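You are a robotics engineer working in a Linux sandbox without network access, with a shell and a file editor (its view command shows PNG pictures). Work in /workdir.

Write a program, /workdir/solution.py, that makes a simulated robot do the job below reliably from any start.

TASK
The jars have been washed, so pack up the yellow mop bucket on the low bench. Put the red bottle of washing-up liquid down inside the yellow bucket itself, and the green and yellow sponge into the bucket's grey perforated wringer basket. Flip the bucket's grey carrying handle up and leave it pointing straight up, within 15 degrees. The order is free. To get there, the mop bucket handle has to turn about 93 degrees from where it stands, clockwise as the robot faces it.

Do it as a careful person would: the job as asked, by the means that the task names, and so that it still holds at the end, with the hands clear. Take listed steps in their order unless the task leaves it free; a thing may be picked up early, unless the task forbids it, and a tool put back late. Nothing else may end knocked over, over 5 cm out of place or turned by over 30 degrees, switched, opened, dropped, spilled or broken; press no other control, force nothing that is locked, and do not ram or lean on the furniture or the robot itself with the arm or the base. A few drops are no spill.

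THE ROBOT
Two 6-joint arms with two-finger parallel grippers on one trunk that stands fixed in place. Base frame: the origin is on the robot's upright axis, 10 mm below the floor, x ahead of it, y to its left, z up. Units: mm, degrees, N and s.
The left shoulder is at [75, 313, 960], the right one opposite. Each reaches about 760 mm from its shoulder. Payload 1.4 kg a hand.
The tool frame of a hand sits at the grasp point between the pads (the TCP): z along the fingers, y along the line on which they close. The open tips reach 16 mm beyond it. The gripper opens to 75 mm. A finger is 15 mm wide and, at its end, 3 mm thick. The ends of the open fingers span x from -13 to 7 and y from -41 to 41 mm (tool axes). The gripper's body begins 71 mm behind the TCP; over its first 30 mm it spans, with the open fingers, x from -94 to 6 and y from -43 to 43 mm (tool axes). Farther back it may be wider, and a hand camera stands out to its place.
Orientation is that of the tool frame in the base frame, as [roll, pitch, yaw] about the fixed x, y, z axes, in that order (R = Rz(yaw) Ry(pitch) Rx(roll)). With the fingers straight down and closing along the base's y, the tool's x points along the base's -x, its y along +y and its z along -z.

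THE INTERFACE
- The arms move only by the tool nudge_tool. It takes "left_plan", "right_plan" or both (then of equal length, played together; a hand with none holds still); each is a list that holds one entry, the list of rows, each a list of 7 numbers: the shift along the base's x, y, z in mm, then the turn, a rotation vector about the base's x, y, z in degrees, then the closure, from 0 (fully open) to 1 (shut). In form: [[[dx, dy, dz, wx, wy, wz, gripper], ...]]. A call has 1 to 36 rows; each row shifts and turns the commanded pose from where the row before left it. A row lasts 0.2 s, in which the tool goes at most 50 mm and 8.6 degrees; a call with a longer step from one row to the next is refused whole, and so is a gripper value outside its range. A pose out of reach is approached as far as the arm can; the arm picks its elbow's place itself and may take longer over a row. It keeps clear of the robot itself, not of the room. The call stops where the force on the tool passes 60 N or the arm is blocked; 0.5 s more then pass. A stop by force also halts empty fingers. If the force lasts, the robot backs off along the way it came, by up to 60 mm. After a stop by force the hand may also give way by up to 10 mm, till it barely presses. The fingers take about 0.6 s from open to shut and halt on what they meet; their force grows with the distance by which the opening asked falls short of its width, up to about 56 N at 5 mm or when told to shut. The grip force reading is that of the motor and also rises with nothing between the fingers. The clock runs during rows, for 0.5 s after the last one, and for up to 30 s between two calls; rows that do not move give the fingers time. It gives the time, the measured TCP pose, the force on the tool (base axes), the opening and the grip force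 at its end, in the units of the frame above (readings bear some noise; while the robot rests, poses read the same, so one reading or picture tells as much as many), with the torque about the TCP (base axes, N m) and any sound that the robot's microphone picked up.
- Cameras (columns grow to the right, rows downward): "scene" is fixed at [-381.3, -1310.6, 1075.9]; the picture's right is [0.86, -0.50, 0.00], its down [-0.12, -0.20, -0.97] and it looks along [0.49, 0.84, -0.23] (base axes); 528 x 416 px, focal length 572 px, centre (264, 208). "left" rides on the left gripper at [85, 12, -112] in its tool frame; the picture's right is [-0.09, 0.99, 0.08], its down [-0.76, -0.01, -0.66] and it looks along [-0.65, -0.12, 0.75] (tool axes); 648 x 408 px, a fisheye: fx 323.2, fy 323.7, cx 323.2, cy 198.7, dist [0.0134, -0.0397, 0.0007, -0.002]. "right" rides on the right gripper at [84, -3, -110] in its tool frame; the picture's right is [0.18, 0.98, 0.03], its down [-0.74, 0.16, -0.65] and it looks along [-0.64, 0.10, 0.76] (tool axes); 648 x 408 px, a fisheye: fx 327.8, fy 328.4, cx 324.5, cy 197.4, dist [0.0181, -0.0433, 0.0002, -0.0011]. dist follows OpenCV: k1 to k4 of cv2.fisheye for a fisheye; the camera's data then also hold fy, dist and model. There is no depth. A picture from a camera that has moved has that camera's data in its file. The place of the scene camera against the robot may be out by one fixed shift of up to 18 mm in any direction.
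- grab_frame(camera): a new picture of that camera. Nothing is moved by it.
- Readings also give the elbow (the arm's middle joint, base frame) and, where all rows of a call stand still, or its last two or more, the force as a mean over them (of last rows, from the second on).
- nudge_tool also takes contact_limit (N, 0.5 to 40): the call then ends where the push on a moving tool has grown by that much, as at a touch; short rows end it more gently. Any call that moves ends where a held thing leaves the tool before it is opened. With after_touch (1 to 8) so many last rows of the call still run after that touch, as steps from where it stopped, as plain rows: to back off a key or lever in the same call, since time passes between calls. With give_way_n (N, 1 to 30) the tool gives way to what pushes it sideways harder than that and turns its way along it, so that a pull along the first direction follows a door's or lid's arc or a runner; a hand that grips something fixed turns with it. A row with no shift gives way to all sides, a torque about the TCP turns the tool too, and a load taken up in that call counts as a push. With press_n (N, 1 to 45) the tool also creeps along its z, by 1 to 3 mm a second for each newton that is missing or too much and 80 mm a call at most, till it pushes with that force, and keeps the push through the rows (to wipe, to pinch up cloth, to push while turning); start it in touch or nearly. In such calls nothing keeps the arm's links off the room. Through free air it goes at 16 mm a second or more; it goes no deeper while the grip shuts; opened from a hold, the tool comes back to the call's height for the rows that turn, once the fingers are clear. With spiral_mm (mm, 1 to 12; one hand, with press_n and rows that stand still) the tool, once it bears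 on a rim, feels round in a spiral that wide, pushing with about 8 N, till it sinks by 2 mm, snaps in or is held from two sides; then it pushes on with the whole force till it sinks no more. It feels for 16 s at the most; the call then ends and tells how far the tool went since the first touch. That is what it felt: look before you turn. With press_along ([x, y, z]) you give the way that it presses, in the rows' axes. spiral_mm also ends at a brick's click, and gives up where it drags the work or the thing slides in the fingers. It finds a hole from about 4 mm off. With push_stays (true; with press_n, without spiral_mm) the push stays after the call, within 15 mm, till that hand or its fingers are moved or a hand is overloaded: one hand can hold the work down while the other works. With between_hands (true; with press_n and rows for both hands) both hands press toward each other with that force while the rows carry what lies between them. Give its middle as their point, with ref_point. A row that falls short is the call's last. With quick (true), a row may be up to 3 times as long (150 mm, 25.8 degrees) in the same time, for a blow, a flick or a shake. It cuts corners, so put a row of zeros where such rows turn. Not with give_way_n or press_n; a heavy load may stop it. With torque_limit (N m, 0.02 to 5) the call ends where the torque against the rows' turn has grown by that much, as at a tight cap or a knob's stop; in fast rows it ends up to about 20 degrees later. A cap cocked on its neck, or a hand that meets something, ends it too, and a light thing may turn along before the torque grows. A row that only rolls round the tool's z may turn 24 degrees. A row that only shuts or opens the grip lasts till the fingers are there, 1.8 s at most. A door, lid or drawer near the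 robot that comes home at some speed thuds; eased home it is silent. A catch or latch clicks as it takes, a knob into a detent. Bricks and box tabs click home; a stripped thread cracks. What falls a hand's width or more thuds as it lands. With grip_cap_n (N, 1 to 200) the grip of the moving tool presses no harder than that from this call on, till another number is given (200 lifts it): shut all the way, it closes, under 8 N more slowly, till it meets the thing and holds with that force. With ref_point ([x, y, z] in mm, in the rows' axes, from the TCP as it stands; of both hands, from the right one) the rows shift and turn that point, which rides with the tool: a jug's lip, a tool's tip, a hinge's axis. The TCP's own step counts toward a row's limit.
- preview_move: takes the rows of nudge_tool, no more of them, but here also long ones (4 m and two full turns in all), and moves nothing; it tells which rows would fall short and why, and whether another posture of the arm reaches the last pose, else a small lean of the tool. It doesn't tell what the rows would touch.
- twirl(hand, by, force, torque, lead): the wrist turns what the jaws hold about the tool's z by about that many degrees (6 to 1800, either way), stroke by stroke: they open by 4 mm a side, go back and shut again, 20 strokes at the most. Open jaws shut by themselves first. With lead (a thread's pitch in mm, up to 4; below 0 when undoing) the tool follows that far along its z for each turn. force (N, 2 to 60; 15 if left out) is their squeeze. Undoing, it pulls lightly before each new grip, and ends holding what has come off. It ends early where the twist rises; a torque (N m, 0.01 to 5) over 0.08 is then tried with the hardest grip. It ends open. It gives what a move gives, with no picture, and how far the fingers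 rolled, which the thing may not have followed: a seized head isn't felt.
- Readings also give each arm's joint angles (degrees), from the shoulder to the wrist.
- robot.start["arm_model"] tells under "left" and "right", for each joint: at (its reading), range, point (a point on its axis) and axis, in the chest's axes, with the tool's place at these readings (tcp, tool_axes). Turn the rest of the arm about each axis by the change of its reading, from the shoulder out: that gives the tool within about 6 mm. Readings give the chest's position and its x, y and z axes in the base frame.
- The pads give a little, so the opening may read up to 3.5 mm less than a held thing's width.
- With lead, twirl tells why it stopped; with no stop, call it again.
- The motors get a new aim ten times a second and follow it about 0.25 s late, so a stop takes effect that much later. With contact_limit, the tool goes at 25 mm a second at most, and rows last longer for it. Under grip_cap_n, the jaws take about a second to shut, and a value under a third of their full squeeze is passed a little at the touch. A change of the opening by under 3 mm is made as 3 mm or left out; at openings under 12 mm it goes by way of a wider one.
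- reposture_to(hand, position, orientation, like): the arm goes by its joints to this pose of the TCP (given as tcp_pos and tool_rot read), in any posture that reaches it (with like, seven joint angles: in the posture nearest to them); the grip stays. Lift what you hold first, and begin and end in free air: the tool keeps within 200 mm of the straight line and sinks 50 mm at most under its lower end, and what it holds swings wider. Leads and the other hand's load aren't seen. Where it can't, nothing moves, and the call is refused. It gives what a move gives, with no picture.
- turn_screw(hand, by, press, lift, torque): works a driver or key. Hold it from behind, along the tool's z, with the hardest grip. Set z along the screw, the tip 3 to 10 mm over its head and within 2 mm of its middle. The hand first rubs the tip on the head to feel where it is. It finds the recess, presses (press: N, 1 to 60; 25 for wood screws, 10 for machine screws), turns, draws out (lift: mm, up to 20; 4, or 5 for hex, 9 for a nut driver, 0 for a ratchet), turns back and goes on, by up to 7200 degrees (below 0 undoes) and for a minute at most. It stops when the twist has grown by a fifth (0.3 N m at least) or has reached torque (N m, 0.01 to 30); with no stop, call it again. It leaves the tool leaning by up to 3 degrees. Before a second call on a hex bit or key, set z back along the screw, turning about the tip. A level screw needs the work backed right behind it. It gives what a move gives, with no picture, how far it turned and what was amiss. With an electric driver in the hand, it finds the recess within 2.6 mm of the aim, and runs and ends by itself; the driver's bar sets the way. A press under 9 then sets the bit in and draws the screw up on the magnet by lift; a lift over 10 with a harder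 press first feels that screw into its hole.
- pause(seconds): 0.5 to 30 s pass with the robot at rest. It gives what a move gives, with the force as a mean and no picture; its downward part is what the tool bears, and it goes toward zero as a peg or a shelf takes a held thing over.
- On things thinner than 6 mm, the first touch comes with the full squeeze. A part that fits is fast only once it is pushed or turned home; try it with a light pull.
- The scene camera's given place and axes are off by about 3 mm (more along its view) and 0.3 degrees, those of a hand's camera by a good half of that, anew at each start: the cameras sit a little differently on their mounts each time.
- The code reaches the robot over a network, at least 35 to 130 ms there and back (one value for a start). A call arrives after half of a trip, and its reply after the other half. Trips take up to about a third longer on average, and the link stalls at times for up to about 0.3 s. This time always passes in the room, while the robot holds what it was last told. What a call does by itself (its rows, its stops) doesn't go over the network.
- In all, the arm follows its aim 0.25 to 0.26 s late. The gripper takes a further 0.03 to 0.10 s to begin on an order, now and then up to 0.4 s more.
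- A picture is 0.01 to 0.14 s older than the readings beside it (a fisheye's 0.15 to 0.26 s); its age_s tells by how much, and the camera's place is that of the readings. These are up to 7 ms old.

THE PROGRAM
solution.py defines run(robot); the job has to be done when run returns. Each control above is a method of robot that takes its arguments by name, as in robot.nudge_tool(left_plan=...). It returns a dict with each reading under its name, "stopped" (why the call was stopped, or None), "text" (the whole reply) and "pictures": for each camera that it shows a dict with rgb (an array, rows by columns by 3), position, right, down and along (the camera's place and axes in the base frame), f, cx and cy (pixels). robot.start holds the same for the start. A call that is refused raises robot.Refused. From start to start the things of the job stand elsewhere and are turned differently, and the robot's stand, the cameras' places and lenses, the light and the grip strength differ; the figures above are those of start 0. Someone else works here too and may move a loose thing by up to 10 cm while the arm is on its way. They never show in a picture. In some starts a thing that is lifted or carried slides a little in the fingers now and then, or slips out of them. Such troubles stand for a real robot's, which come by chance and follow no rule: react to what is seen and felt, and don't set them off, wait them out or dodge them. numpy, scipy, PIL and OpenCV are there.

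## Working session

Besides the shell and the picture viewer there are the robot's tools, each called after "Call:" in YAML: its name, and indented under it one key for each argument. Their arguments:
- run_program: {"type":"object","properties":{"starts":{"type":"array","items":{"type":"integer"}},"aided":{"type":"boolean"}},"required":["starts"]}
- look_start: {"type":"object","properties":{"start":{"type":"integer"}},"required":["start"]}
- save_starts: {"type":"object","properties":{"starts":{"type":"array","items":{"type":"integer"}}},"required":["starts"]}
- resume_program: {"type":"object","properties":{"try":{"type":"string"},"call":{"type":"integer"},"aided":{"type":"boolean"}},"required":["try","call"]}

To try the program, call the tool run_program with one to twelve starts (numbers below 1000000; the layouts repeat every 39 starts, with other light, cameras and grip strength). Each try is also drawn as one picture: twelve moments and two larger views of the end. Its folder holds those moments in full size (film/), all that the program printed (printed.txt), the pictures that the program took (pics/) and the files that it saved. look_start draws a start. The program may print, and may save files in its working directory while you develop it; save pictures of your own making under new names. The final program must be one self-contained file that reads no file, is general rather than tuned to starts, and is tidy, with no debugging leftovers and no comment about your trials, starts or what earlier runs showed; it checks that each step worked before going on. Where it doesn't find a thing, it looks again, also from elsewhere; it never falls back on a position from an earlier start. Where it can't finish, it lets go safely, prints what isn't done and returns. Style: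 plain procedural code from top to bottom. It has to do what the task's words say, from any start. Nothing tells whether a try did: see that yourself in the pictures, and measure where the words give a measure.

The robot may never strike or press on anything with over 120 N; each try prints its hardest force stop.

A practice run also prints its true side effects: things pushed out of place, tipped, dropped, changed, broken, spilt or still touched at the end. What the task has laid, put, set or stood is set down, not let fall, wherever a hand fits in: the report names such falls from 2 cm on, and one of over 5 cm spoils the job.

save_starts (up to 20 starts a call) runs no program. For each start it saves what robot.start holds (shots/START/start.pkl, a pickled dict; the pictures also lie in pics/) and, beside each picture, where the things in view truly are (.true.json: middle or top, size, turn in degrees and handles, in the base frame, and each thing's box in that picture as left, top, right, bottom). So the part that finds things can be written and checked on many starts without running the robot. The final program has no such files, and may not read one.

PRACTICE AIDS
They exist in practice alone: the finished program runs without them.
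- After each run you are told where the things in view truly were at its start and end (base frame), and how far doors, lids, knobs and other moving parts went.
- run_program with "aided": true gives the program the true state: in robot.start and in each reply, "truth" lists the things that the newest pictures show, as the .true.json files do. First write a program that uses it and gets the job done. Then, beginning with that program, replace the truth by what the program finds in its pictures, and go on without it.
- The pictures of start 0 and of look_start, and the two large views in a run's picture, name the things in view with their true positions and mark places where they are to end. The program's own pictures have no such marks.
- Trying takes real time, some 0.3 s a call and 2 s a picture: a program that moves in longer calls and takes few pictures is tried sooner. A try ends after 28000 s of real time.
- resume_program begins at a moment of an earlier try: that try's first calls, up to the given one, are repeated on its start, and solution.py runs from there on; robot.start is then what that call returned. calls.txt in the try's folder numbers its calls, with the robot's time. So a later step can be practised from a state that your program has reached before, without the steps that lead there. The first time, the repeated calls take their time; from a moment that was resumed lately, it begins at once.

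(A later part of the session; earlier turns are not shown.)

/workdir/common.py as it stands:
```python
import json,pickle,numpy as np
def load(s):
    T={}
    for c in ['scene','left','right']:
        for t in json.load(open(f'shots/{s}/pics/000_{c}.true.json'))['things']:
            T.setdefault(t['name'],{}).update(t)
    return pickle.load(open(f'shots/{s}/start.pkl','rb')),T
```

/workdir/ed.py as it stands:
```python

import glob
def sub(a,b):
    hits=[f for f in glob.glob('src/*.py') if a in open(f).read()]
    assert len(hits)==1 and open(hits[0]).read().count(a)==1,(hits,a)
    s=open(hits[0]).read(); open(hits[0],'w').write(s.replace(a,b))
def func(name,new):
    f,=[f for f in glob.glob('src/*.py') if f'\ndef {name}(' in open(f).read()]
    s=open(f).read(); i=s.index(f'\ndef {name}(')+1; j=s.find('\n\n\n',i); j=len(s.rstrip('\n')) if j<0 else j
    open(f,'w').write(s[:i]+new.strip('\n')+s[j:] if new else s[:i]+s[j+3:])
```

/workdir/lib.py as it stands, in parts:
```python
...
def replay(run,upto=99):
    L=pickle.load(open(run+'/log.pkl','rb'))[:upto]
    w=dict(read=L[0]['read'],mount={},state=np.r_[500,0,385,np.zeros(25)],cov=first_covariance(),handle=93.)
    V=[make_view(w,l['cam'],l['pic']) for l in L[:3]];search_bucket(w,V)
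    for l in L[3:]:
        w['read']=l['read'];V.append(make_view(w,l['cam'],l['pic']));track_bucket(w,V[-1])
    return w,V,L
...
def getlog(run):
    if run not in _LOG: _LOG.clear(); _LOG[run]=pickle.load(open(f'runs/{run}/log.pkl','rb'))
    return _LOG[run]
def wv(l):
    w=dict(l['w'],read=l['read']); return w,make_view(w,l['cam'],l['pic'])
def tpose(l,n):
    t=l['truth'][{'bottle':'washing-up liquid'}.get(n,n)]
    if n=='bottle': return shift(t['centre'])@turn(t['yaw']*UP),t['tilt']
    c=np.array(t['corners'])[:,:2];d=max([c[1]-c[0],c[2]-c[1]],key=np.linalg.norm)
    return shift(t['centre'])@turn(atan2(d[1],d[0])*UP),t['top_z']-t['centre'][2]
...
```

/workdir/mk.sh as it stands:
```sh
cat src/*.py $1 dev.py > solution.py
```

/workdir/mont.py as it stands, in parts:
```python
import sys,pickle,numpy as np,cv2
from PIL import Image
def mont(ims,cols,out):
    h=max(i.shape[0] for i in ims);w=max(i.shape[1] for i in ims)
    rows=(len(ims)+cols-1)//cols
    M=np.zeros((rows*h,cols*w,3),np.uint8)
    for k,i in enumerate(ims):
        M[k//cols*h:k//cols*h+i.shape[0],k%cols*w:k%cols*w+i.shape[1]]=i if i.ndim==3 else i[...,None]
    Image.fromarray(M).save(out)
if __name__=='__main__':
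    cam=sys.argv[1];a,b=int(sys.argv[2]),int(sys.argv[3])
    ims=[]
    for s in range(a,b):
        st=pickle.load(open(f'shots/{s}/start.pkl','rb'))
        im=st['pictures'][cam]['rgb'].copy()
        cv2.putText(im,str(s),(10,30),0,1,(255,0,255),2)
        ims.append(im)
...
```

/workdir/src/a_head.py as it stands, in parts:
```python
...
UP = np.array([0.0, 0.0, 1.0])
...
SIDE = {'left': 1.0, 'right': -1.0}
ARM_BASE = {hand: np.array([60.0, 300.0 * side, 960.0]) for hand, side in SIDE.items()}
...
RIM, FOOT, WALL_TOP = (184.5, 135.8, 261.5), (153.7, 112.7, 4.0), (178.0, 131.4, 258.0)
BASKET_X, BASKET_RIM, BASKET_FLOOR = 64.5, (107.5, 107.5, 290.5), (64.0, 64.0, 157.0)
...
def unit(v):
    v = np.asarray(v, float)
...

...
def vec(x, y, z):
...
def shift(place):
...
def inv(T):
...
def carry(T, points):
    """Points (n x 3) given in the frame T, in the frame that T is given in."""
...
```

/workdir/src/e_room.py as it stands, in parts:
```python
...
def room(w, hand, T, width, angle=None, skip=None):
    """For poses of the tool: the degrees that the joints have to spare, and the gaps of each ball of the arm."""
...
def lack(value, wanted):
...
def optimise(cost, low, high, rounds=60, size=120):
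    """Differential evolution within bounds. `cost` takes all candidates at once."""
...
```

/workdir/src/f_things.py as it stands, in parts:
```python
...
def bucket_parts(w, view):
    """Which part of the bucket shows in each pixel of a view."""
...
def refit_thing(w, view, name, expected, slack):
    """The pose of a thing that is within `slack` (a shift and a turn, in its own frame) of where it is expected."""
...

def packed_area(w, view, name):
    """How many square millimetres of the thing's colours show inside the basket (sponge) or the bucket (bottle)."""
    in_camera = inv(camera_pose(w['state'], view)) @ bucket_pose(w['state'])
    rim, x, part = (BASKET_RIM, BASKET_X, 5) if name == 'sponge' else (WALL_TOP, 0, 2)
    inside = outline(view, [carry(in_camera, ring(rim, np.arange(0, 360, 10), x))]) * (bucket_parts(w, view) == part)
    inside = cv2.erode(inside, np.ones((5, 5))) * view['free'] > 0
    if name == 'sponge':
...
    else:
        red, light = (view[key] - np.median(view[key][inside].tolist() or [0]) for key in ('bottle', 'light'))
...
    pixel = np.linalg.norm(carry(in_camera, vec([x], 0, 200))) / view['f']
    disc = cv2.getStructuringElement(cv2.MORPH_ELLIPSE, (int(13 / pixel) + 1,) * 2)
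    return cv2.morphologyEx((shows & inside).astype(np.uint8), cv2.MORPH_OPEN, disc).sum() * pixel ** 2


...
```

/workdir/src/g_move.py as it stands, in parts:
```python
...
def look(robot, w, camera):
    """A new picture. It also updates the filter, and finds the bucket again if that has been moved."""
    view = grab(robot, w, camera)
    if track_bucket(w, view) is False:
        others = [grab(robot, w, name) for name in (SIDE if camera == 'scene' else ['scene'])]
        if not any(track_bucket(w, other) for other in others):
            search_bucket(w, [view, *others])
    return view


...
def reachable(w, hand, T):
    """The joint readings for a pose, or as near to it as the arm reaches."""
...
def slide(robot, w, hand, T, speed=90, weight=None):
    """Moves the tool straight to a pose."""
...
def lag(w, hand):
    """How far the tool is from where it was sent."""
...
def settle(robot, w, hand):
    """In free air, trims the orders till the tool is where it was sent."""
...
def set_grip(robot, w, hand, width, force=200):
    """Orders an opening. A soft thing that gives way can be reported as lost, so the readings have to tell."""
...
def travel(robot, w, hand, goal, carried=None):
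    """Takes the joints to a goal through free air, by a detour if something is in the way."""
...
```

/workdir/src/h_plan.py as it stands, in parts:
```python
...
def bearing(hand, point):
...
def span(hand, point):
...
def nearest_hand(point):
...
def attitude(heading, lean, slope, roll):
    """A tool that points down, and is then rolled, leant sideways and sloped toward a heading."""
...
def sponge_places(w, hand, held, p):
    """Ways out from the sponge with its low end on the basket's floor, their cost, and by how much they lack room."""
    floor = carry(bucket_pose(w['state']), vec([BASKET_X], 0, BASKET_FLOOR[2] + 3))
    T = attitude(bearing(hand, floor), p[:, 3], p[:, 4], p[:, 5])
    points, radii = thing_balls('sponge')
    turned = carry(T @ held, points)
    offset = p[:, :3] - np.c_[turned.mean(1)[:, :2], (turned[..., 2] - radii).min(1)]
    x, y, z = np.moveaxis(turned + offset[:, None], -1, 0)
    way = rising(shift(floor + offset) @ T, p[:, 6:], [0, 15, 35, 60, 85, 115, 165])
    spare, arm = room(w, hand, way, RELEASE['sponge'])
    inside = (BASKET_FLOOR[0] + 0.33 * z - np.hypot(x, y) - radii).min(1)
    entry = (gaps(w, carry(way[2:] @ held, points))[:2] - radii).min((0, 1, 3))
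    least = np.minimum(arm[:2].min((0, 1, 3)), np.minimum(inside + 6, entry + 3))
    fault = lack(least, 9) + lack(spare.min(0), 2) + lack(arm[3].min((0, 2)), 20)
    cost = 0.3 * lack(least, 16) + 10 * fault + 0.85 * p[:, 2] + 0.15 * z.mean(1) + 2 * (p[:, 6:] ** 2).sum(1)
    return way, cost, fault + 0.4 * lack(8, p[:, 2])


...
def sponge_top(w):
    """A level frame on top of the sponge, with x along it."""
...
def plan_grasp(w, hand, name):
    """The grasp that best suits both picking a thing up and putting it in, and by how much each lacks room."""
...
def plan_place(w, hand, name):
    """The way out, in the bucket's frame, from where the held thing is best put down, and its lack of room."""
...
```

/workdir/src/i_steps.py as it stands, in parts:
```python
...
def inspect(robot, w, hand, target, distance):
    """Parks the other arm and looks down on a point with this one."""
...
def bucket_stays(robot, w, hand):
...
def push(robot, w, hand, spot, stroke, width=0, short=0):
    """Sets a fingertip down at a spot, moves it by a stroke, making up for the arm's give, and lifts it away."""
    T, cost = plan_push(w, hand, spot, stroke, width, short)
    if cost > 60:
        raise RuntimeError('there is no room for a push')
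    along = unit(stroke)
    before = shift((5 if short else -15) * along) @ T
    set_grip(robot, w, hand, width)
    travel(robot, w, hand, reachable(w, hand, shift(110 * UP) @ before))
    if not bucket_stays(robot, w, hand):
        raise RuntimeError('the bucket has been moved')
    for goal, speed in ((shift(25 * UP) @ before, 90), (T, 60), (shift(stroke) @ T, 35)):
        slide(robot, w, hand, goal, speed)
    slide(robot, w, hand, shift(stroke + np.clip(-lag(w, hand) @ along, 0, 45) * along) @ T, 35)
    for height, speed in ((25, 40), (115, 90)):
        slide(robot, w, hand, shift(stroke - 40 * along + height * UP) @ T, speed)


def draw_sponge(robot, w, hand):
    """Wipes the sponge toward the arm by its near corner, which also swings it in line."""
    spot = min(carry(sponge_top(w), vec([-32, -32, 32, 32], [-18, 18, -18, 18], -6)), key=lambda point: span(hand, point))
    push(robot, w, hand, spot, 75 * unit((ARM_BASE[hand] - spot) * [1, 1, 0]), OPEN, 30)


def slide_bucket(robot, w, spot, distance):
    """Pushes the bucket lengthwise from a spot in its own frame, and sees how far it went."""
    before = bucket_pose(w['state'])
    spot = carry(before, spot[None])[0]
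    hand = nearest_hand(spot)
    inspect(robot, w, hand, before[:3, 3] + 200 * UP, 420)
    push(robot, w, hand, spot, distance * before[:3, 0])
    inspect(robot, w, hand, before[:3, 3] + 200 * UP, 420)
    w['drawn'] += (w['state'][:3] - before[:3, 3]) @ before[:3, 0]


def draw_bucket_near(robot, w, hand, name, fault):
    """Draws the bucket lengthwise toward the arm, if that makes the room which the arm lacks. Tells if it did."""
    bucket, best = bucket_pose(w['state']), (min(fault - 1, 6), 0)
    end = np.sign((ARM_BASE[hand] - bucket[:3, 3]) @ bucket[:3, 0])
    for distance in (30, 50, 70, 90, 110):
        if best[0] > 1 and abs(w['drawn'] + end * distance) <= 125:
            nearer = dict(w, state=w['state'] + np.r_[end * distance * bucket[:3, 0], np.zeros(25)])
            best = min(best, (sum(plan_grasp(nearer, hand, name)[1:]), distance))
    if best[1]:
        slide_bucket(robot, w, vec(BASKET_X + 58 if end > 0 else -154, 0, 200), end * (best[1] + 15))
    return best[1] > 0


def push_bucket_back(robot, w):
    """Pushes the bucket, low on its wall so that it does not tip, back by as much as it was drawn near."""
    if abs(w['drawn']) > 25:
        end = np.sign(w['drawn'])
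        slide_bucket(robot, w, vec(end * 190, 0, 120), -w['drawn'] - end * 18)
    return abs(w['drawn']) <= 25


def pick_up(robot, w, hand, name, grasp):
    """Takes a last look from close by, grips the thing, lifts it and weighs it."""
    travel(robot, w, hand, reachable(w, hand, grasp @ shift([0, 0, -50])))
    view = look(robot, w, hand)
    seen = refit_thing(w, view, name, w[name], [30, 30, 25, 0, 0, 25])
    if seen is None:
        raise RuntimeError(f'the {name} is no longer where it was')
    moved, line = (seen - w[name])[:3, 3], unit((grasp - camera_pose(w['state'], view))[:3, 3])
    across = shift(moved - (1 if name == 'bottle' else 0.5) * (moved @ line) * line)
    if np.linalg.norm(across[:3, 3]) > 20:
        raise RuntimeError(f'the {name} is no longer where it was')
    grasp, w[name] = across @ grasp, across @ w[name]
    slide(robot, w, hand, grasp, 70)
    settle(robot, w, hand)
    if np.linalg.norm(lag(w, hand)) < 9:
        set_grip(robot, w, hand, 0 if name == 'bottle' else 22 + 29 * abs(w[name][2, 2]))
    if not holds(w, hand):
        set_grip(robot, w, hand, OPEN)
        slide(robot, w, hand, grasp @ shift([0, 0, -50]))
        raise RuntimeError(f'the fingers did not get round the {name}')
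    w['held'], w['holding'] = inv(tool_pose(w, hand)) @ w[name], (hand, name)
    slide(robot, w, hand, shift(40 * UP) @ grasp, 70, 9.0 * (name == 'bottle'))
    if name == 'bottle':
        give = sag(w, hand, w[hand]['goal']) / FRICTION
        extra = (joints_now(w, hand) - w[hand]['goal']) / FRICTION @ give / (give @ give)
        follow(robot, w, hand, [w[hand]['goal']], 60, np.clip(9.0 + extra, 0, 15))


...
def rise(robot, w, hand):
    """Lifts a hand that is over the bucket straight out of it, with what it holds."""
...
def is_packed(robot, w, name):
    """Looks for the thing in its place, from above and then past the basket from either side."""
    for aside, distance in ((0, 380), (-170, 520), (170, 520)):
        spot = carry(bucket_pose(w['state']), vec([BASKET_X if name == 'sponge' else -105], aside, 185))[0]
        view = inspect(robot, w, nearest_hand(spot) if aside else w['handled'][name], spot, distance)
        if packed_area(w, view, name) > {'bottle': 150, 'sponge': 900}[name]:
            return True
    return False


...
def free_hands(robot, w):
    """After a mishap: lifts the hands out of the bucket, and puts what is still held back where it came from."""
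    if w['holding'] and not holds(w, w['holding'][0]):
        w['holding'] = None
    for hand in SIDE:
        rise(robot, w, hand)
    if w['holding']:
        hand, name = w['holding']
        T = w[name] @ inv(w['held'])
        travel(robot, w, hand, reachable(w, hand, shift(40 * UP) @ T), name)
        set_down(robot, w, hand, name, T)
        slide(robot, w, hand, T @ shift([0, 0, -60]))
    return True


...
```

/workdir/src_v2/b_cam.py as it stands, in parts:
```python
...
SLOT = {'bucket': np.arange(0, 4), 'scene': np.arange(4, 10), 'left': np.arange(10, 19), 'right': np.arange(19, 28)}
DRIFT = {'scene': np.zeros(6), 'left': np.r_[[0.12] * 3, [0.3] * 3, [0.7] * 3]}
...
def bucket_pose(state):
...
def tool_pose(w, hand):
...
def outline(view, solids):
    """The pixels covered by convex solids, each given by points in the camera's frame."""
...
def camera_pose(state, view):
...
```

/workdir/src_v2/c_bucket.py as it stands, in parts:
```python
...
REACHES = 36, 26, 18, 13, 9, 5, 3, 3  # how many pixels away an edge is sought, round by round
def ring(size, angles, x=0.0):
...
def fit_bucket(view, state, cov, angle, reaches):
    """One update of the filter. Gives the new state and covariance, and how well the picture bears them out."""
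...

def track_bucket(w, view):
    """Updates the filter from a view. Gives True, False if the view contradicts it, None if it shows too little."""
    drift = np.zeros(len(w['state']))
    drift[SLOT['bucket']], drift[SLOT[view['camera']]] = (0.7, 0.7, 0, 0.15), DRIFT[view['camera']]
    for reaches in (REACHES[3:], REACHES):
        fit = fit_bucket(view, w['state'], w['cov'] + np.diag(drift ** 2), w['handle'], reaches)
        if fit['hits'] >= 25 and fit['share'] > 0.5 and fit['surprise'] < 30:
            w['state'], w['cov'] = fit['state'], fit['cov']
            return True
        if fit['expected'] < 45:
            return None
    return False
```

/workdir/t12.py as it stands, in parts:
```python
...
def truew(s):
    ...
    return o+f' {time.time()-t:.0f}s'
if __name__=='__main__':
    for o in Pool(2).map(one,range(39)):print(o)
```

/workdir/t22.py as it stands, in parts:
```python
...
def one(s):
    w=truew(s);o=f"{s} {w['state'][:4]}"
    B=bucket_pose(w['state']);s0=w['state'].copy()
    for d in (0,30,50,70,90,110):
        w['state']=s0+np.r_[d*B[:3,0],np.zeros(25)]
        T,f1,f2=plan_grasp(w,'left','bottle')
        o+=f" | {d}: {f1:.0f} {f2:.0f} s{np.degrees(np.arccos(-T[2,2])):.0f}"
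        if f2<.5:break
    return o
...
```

```bash
cd /workdir && export OMP_NUM_THREADS=1 OPENBLAS_NUM_THREADS=1 && cat > e10.py <<'E'
from ed import *
func('track_bucket','''
def track_bucket(w, view):
    """Updates the filter from a view. Gives True, False if the view contradicts it, None if it shows too little."""
    drift = np.zeros(len(w['state']))
    drift[SLOT['bucket']], drift[SLOT[view['camera']]] = (0.7, 0.7, 0, 0.15), DRIFT[view['camera']]
    tight, loose = (fit_bucket(view, w['state'], w['cov'] + np.diag(slack * drift) ** 2, w['handle'], reaches)
                    for slack, reaches in ((1, REACHES[3:]), (5, REACHES)))
    fit = loose if loose['hits'] > 1.15 * tight['hits'] + 3 else tight
    if fit['hits'] >= 25 and fit['share'] > 0.5 and fit['surprise'] < 30:
        w['state'], w['cov'] = fit['state'], fit['cov']
        return True
    return None if tight['expected'] < 45 else False
''')
func('packed_area','''
def shows_packed(w, view, name):
    """Tells if the sponge's colours show inside the basket, or the bottle's or its cap's inside the bucket itself."""
    in_camera = inv(camera_pose(w['state'], view)) @ bucket_pose(w['state'])
    rim, x, part, size = (BASKET_RIM, BASKET_X, 5, 18) if name == 'sponge' else (WALL_TOP, 0, 2, 10)
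    inside = outline(view, [carry(in_camera, ring(rim, np.arange(0, 360, 10), x))]) * (bucket_parts(w, view) == part)
    inside = cv2.erode(inside, np.ones((5, 5))) * view['free'] > 0
    if name == 'sponge':
        shows = (view['sponge'] > 0.08) | (view['yellow'] > 0.4)
    else:
        red, light = (view[key] - np.median(view[key][inside].tolist() or [0]) for key in ('bottle', 'light'))
        shows = (red > 0.18) | (view['yellow'] < 0.4) & (light > 0)
    pixels = int(size * view['f'] / np.linalg.norm(carry(in_camera, vec([x], 0, 200)))) + 1
    disc = cv2.getStructuringElement(cv2.MORPH_ELLIPSE, (pixels, pixels))
    return bool(view['tracked'] and cv2.erode((shows & inside).astype(np.uint8), disc).any())
''')
sub("""        view = inspect(robot, w, nearest_hand(spot) if aside else w['handled'][name], spot, distance)
        if packed_area(w, view, name) > {'bottle': 150, 'sponge': 900}[name]:""",
"""        hand = nearest_hand(spot) if aside else w['handled'][name]
        if shows_packed(w, inspect(robot, w, hand, spot, distance), name):""")
sub("((0, 380), (-170, 520), (170, 520))","((0, 420), (-200, 520), (200, 520))")
sub("    if track_bucket(w, view) is False:\n","    view['tracked'] = track_bucket(w, view)\n    if view['tracked'] is False:\n")
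sub("""    fault = lack(least, 9) + lack(spare.min(0), 2) + lack(arm[3].min((0, 2)), 20)
    cost = 0.3 * lack(least, 16) + 10 * fault + 0.85 * p[:, 2] + 0.15 * z.mean(1) + 2 * (p[:, 6:] ** 2).sum(1)
    return way, cost, fault + 0.4 * lack(8, p[:, 2])""","""    tilt = np.degrees(np.arcsin(abs(T[:, 2, 1])))
    fault = lack(least, 9) + lack(spare.min(0), 2) + lack(arm[3].min((0, 2)), 20) + 0.3 * lack(20, tilt)
    cost = 0.3 * lack(least, 16) + 0.85 * p[:, 2] + 0.15 * z.mean(1) + 2 * (p[:, 6:] ** 2).sum(1) + (tilt / 12) ** 2
    return way, cost + 10 * fault, fault + 0.4 * lack(8, p[:, 2])""")
sub('''"""Ways out from the sponge with its low end on the basket's floor, their cost, and by how much they lack room."""''',
'''"""Ways out from the sponge with its low end on the basket's floor, their cost, and by how much they lack room.
    The fingers have to be about level with each other, or the sponge rides out again on the lower one."""''')
func('plan_push','''
def plan_push(w, hand, spot, stroke, run_up, short):
    """A pose with the shut fingertips at a spot, or at most `short` along the stroke, in which they alone touch
    anything; and its cost. A push that may not fall short is one that takes the bucket along."""
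    along = unit(stroke)
    after = dict(w, state=w['state'] + np.r_[stroke * (short == 0), np.zeros(25)])

    def poses(p):
        return shift(spot + short * p[:, 3:] * along) @ attitude(bearing(hand, spot), *p.T[:3]) @ shift([0, 0, -12])

    def cost(p):
        T = poses(p)
        way = np.array([T, *(shift(h * UP - run_up * along) @ T for h in (25, 65, 110))])
        (spare, arm), (end_spare, end) = room(w, hand, way, 0), room(after, hand, shift(stroke) @ way, 0, skip='bottle')
        arm = np.minimum(arm, end)
        return (((p[:, :3] / [30, 30, 60]) ** 2).sum(1) + 0.5 * short * p[:, 3] + 6 * lack(np.r_[spare, end_spare].min(0), 1)
                + 2 * lack(arm[:2, ..., 16:].min((0, 1, 3)), 18) + lack(arm[2, ..., 30:].min((0, 2)), 15)
                + 2 * lack(arm[3].min((0, 2)), 25))

    p, least_cost = optimise(cost, [-50, -30, -115, 0], [50, 70, 115, 1], 50, 48)
    return poses(p[None])[0], least_cost
''')
func('push','''
def push(robot, w, hand, spot, stroke, run_up, short=0):
    """Sets the shut fingertips down at a spot, moves them by a stroke, making up for the arm's give, and lifts them."""
    T, cost = plan_push(w, hand, spot, stroke, run_up, short)
    if cost > 60:
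        raise RuntimeError('there is no room for a push')
    along = unit(stroke)
    near, above = (shift(height * UP - run_up * along) @ T for height in (25, 110))
    set_grip(robot, w, hand, 0)
    travel(robot, w, hand, reachable(w, hand, above))
    if not bucket_stays(robot, w, hand):
        raise RuntimeError('the bucket has been moved')
    for goal, speed in ((near, 90), (T, 40), (shift(stroke) @ T, 35)):
        slide(robot, w, hand, goal, speed)
    slide(robot, w, hand, shift(stroke + np.clip(-lag(w, hand) @ along, 0, 45) * along) @ T, 35)
    back = shift(stroke + (run_up if short else -20) * along)
    for goal, speed in ((near, 40), (above, 90)):
        slide(robot, w, hand, back @ goal, speed)
''')
func('draw_sponge','''
def draw_sponge(robot, w, hand):
    """Wipes the sponge toward the arm, with the fingertips as near to its middle as they reach."""
    spot = sponge_top(w)[:3, 3] - 5 * UP
    push(robot, w, hand, spot, 55 * unit((ARM_BASE[hand] - spot) * [1, 1, 0]), 30, 55)
''')
func('slide_bucket','''
def slide_bucket(robot, w, spot, distance):
    """Pushes the bucket lengthwise from a spot 15 mm off its wall, in its own frame, and sees how far it went."""
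    hand = nearest_hand(carry(bucket_pose(w['state']), spot[None])[0])
    inspect(robot, w, hand, w['state'][:3] + 200 * UP, 420)
    before = bucket_pose(w['state'])
    push(robot, w, hand, carry(before, spot[None])[0], (distance + 15 * np.sign(distance)) * before[:3, 0], 15)
    w['state'][:3] += distance * before[:3, 0]
    w['cov'][:4, :4] += np.diag([12.0, 12, 0, 5]) ** 2
    bucket_stays(robot, w, hand)
    inspect(robot, w, hand, w['state'][:3] + 200 * UP, 420)
    w['drawn'] += (w['state'][:3] - before[:3, 3]) @ before[:3, 0]
''')
sub("end * (best[1] + 15))","end * best[1])")
sub("vec(end * 190, 0, 120), -w['drawn'] - end * 18)","vec(end * 186, 0, 120), -w['drawn'])")
sub("""    travel(robot, w, hand, reachable(w, hand, grasp @ shift([0, 0, -50])))
    view = look(robot, w, hand)
    seen = refit_thing(w, view, name, w[name], [30, 30, 25, 0, 0, 25])
    if seen is None:
        raise RuntimeError(f'the {name} is no longer where it was')
    moved, line = (seen - w[name])[:3, 3], unit((grasp - camera_pose(w['state'], view))[:3, 3])
    across = shift(moved - (1 if name == 'bottle' else 0.5) * (moved @ line) * line)
    if np.linalg.norm(across[:3, 3]) > 20:
        raise RuntimeError(f'the {name} is no longer where it was')
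    grasp, w[name] = across @ grasp, across @ w[name]
    slide(robot, w, hand, grasp, 70)
""","""    back = shift([0, 0, -50])
    travel(robot, w, hand, reachable(w, hand, grasp @ back))
    for trust in (0.5, 0):
        view = look(robot, w, hand)
        seen = refit_thing(w, view, name, w[name], [30, 30, 25, 0, 0, 25])
        moved = np.full(3, 99) if seen is None else (seen - w[name])[:3, 3]
        line = unit((grasp - camera_pose(w['state'], view))[:3, 3])
        across = moved - (moved @ line) * line
        if seen is None or np.linalg.norm(across) > 25:
            raise RuntimeError(f'the {name} is no longer where it was')
        grasp, w[name] = shift(across + trust * np.clip(moved @ line, -12, 12) * line) @ np.array([grasp, w[name]])
        slide(robot, w, hand, grasp @ back, 60)
        settle(robot, w, hand)
    slide(robot, w, hand, grasp, 60)
""")
sub("""        w['holding'] = None
    for hand in SIDE:
        rise(robot, w, hand)
""","""        w['holding'] = None
    look(robot, w, 'scene')
    for hand in SIDE:
        rise(robot, w, hand)
""")
E
python e10.py && cat > t30.py <<'E'
from t12 import *
import lib
def one(s):
    w=truew(s);h=nearest_hand(w['sponge'][:3,3]);c=w['sponge'][:3,3]
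    if span(h,c)>520: w['sponge']=shift(65*unit((ARM_BASE[h]-c)*[1,1,0]))@w['sponge']
    B=bucket_pose(w['state']);s0=w['state'].copy();o=f"{s} y{s0[3]:.0f} sp{span(h,carry(B,vec([BASKET_X],0,0))[0]):.0f}/{span('left',carry(B,vec([BASKET_X],0,0))[0]):.0f}"
    end = np.sign((ARM_BASE[h] - B[:3, 3]) @ B[:3, 0])
    for d in (0,30,50,70,90,110):
        w['state']=s0+np.r_[end*d*B[:3,0],np.zeros(25)]
        T,f1,f2=plan_grasp(w,h,'sponge')
        o+=f" | {d}: {f1:.0f} {f2:.0f}"
        if f2<1:break
    w['held']=inv(T)@w['sponge'];way,f=plan_place(w,h,'sponge');P=way[0]@w['held']
    return o+f" tilt {np.degrees(np.arcsin(abs(way[0][2,1]))):.0f} mid {P[2,3]-157:.0f}"
if __name__=='__main__':
    for o in Pool(2).map(one,range(39)):print(o)
E
time python t30.py
```

```text
0 y164 sp633/562 | 0: 0 0 tilt 2 mid 47
1 y-178 sp556/524 | 0: 0 0 tilt 0 mid 38
2 y1 sp696/593 | 0: 0 0 tilt 9 mid 62
3 y-165 sp543/461 | 0: 0 0 tilt 6 mid 34
4 y170 sp538/471 | 0: 0 0 tilt 0 mid 38
5 y-178 sp707/451 | 0: 0 6 | 30: 0 1 tilt 0 mid 56
6 y2 sp722/525 | 0: 0 11 | 30: 0 2 | 50: 0 0 tilt 8 mid 53
7 y24 sp673/512 | 0: 0 0 tilt 0 mid 49
8 y-8 sp572/603 | 0: 0 0 tilt 0 mid 35
9 y6 sp650/584 | 0: 0 7 | 30: 0 0 tilt 13 mid 39
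10 y-169 sp615/456 | 0: 17 5 | 30: 17 1 | 50: 17 0 tilt 12 mid 39
11 y-123 sp276/276 | 0: 6 0 tilt 7 mid 46
12 y179 sp575/466 | 0: 0 0 tilt 3 mid 34
13 y3 sp651/572 | 0: 0 0 tilt 6 mid 50
14 y-175 sp538/500 | 0: 0 0 tilt 1 mid 34
15 y-9 sp589/641 | 0: 0 0 tilt 2 mid 37
16 y-169 sp526/439 | 0: 0 0 tilt 0 mid 33
17 y-172 sp621/487 | 0: 0 0 tilt 1 mid 50
18 y-87 sp521/502 | 0: 0 0 tilt 1 mid 42
19 y-6 sp657/631 | 0: 0 1 tilt 5 mid 54
20 y-12 sp641/654 | 0: 0 2 | 30: 0 2 | 50: 0 1 | 70: 0 0 tilt 2 mid 36
21 y-16 sp677/546 | 0: 0 12 | 30: 0 11 | 50: 0 4 | 70: 0 2 | 90: 0 0 tilt 17 mid 44
22 y0 sp730/627 | 0: 0 11 | 30: 0 3 | 50: 0 0 tilt 7 mid 55
23 y1 sp616/634 | 0: 0 0 tilt 6 mid 49
24 y-3 sp544/639 | 0: 0 0 tilt 0 mid 33
25 y-165 sp586/452 | 0: 0 0 tilt 11 mid 33
26 y-4 sp665/534 | 0: 0 0 tilt 3 mid 50
27 y-99 sp530/590 | 0: 0 0 tilt 2 mid 33
28 y-88 sp571/589 | 0: 0 0 tilt 0 mid 38
29 y-160 sp500/548 | 0: 0 0 tilt 1 mid 40
30 y-151 sp515/575 | 0: 0 0 tilt 0 mid 37
31 y9 sp685/582 | 0: 0 7 | 30: 0 5 | 50: 0 2 | 70: 0 0 tilt 12 mid 38
32 y-8 sp674/640 | 0: 0 0 tilt 9 mid 56
33 y-86 sp647/619 | 0: 0 3 | 30: 0 3 | 50: 0 0 tilt 13 mid 41
34 y74 sp673/537 | 0: 0 9 | 30: 0 4 | 50: 0 0 tilt 15 mid 41
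35 y89 sp661/522 | 0: 0 0 tilt 5 mid 49
36 y-158 sp522/483 | 0: 0 0 tilt 0 mid 38
37 y-80 sp640/630 | 0: 0 0 tilt 4 mid 48
38 y12 sp668/628 | 0: 0 6 | 30: 0 4 | 50: 0 0 tilt 13 mid 38
real	3m16.460s
user	5m56.122s
sys	0m5.718s
```

```bash
cd /workdir && export OMP_NUM_THREADS=1 OPENBLAS_NUM_THREADS=1 && cat > t31.py <<'E'
from lib import *
np.set_printoptions(precision=0)
for run in sorted(os.path.basename(p) for a in sys.argv[1:] for p in glob.glob('runs/'+a)):
    L=getlog(run)
    for i,l in enumerate(L):
        if 'set_down' in l['tag'] and l['read'][l['cam']+'_width']>60:
            z0=l['truth']['mop bucket handle']['pivot'][2]-246+157
            w,v=wv(l);T=tool_pose(w,l['cam'])
            print(run,i,f"tilt {np.degrees(np.arcsin(abs(T[2,1]))):.0f} believed {w['sponge'][2,3]-w['state'][2]-157:.0f}",[(round(tpose(m,'sponge')[0][2,3]-z0),round(tpose(m,'sponge')[1])) for m in (L[i-1],L[i],L[i+2],L[-1])])
E
python t31.py '017*' '018*'
```

```text
017_start0 111 tilt 41 believed 50 [(95, 40), (49, 43), (33, 34), (31, 31)]
017_start22 25 tilt 9 believed 59 [(110, 52), (49, 50), (44, 44), (44, 44)]
018_start18 33 tilt 12 believed 44 [(100, 34), (16, 16), (16, 16), (16, 16)]
018_start22 31 tilt 10 believed 65 [(108, 53), (48, 47), (48, 47), (51, 52)]
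018_start34 24 tilt 42 believed 44 [(99, 41), (51, 46), (16, 16), (16, 16)]
```

```bash
cd /workdir && python - <<'E'
from ed import *
sub("0.85 * p[:, 2] + 0.15 * z.mean(1)","0.6 * p[:, 2] + 0.4 * z.mean(1)")
sub("return way, cost + 10 * fault, fault + 0.4 * lack(8, p[:, 2])","return way, cost + 10 * fault, fault + 0.4 * lack(8, p[:, 2]) + 0.3 * lack(45, z.mean(1))")
E
sh mk.sh && python -c "import ast;ast.parse(open('solution.py').read())" && grep -c '' solution.py
```

```text
1376
```

Call:
run_program:
  starts: [0,10,22,11,34,29]
  aided: true

```text
start 0: the program ran to its end; ended at 717 s after 322 calls; force stops 1, the hardest at 60 N; side effects: none; picture: runs/019_start0/film.png
truly, at the start (base frame, mm): washing-up liquid middle [571.0, 323.0, 505.0], turned 63.0 degrees; sponge middle [573.0, -179.0, 409.0]; mop bucket top [573.0, 71.0, 550.0], turned 164.0 degrees; mop bucket handle middle [661.0, 142.0, 634.0], turned to 93.0 degrees (shut 93.0, open -93.0)
truly, at the end (base frame, mm): washing-up liquid middle [549.0, 302.0, 505.0], turned 65.0 degrees; sponge middle [547.0, 44.0, 582.0]; mop bucket handle middle [621.0, 36.0, 731.0], turned to 3.3 degrees (shut 93.0, open -93.0); jar lid middle [512.0, -636.0, 810.0], turned -102.0 degrees
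truly, parts that move: mop bucket handle turns from 93 (shut) to -93 (open) degrees: 93 at the start, 3.3 to 93 on the way, 3.3 at the end
Trying again: the bottle does not go in
Trying again: the bottle does not go in
Trying again: the bottle does not go in
Trying again: the bottle does not go in
Trying again: the bottle does not go in
Trying again: stopped in row 13 (left hand): the force on the tool passed its limit at 60 N (the readings are 
Trying again: the sponge is no longer where it was
Trying again: the fingers did not get round the sponge
Trying again: the fingers did not get round the sponge
{'bottle': False, 'bucket back': True, 'sponge': True, 'handle': True}

start 10: the program ran to its end; ended at 453 s after 191 calls; force stops 0; side effects: none; picture: runs/019_start10/film.png
truly, at the start (base frame, mm): washing-up liquid middle [534.0, 383.0, 496.0], turned 71.0 degrees; mop bucket top [640.0, 171.0, 388.0], turned -169.0 degrees; sponge middle [612.0, -180.0, 400.0]; mop bucket top [487.0, 141.0, 541.0], turned -169.0 degrees; mop bucket handle middle [533.0, 245.0, 625.0], turned to 93.0 degrees (shut 93.0, open -93.0)
truly, at the end (base frame, mm): washing-up liquid middle [663.0, 193.0, 500.0], turned 126.0 degrees; mop bucket top [640.0, 171.0, 388.0], turned -169.0 degrees; sponge middle [491.0, 145.0, 557.0]; mop bucket top [488.0, 141.0, 541.0], turned -169.0 degrees; mop bucket handle middle [551.0, 157.0, 723.0], turned to 1.9 degrees (shut 93.0, open -93.0); jar lid middle [557.0, -482.0, 801.0], turned -105.0 degrees
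truly, parts that move: mop bucket handle turns from 93 (shut) to -93 (open) degrees: 93 at the start, 1.9 to 93 on the way, 1.9 at the end
{'bottle': True, 'bucket back': True, 'sponge': True, 'handle': True}

start 22: the program ran to its end; ended at 360 s after 155 calls; force stops 0; side effects: none; picture: runs/019_start22/film.png
truly, at the start (base frame, mm): washing-up liquid middle [397.0, 354.0, 500.0], turned -86.0 degrees; sponge middle [483.0, -240.0, 404.0]; mop bucket handle middle [595.0, 24.0, 629.0], turned to 93.0 degrees (shut 93.0, open -93.0)
truly, at the end (base frame, mm): washing-up liquid middle [498.0, 107.0, 504.0], turned -94.0 degrees; sponge middle [665.0, 113.0, 561.0]; mop bucket top [661.0, 106.0, 544.0], turned -1.0 degrees; mop bucket handle middle [596.0, 107.0, 726.0], turned to 0.1 degrees (shut 93.0, open -93.0); jar lid middle [570.0, -493.0, 804.0], turned -48.0 degrees
truly, parts that move: mop bucket handle turns from 93 (shut) to -93 (open) degrees: 93 at the start, 0.1 to 93 on the way, 0.1 at the end
{'sponge': True, 'bucket back': True, 'bottle': True, 'handle': True}

start 11: the program ran to its end; ended at 382 s after 184 calls; force stops 0; side effects: sponge was let fall 3 cm into its place; picture: runs/019_start11/film.png
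truly, at the start (base frame, mm): washing-up liquid middle [46.0, 557.0, 487.0], turned -70.0 degrees; sponge middle [585.0, 127.0, 390.0]; mop bucket top [334.0, 334.0, 531.0], turned -123.0 degrees; mop bucket handle middle [291.0, 438.0, 615.0], turned to 93.0 degrees (shut 93.0, open -93.0)
truly, at the end (base frame, mm): washing-up liquid middle [430.0, 490.0, 491.0], turned -27.0 degrees; sponge middle [338.0, 338.0, 547.0]; mop bucket top [334.0, 334.0, 531.0], turned -123.0 degrees; mop bucket handle middle [369.0, 388.0, 713.0], turned to 0.3 degrees (shut 93.0, open -93.0)
truly, parts that move: mop bucket handle turns from 93 (shut) to -93 (open) degrees: 93 at the start, 0.3 to 93 on the way, 0.3 at the end
Trying again: the sponge has slipped out
{'bottle': True, 'bucket back': True, 'sponge': True, 'handle': True}

start 34: the program ran to its end; ended at 448 s after 192 calls; force stops 0; side effects: none; picture: runs/019_start34/film.png
truly, at the start (base frame, mm): washing-up liquid middle [365.0, 397.0, 502.0], turned -98.0 degrees; mop bucket top [530.0, -11.0, 394.0], turned 74.0 degrees; sponge middle [472.0, -170.0, 406.0]; mop bucket top [571.0, 138.0, 547.0], turned 74.0 degrees; mop bucket handle middle [643.0, 50.0, 631.0], turned to 93.0 degrees (shut 93.0, open -93.0); jar lid middle [499.0, -450.0, 807.0], turned -83.0 degrees
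truly, at the end (base frame, mm): washing-up liquid middle [509.0, -29.0, 506.0], turned 141.0 degrees; sponge middle [451.0, -169.0, 406.0]; mop bucket top [564.0, 137.0, 547.0], turned 76.0 degrees; mop bucket handle middle [555.0, 73.0, 729.0], turned to 3.8 degrees (shut 93.0, open -93.0); jar lid middle [499.0, -450.0, 807.0], turned -83.0 degrees
truly, parts that move: mop bucket handle turns from 93 (shut) to -93 (open) degrees: 93 at the start, 3.8 to 93 on the way, 3.8 at the end
Trying again: the sponge has slipped out
Trying again: stopped in row 6 (right hand): the held thing left the tool; the commanded pose is now the measu
Trying again: the sponge is out of reach
Trying again: the sponge is out of reach
Trying again: the sponge is out of reach
{'sponge': False, 'bucket back': True, 'bottle': True, 'handle': True}

start 29: the program ran to its end; ended at 388 s after 176 calls; force stops 0; side effects: none; picture: runs/019_start29/film.png
truly, at the start (base frame, mm): washing-up liquid middle [501.0, 221.0, 498.0], turned 5.0 degrees; mop bucket top [633.0, 11.0, 390.0], turned -160.0 degrees; sponge middle [608.0, -228.0, 402.0]; mop bucket top [488.0, -42.0, 543.0], turned -160.0 degrees; mop bucket handle middle [517.0, 67.0, 627.0], turned to 93.0 degrees (shut 93.0, open -93.0); mop bucket middle [549.0, -20.0, 531.0], turned -160.0 degrees
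truly, at the end (base frame, mm): washing-up liquid middle [635.0, 38.0, 502.0], turned -43.0 degrees; sponge middle [477.0, -30.0, 559.0]; mop bucket top [480.0, -25.0, 543.0], turned -163.0 degrees; mop bucket handle middle [542.0, -5.0, 724.0], turned to 0.3 degrees (shut 93.0, open -93.0); jar lid middle [594.0, -549.0, 803.0], turned -26.0 degrees
truly, parts that move: mop bucket handle turns from 93 (shut) to -93 (open) degrees: 93 at the start, 0.3 to 93 on the way, 0.3 at the end
{'bottle': True, 'bucket back': True, 'sponge': True, 'handle': True}
```

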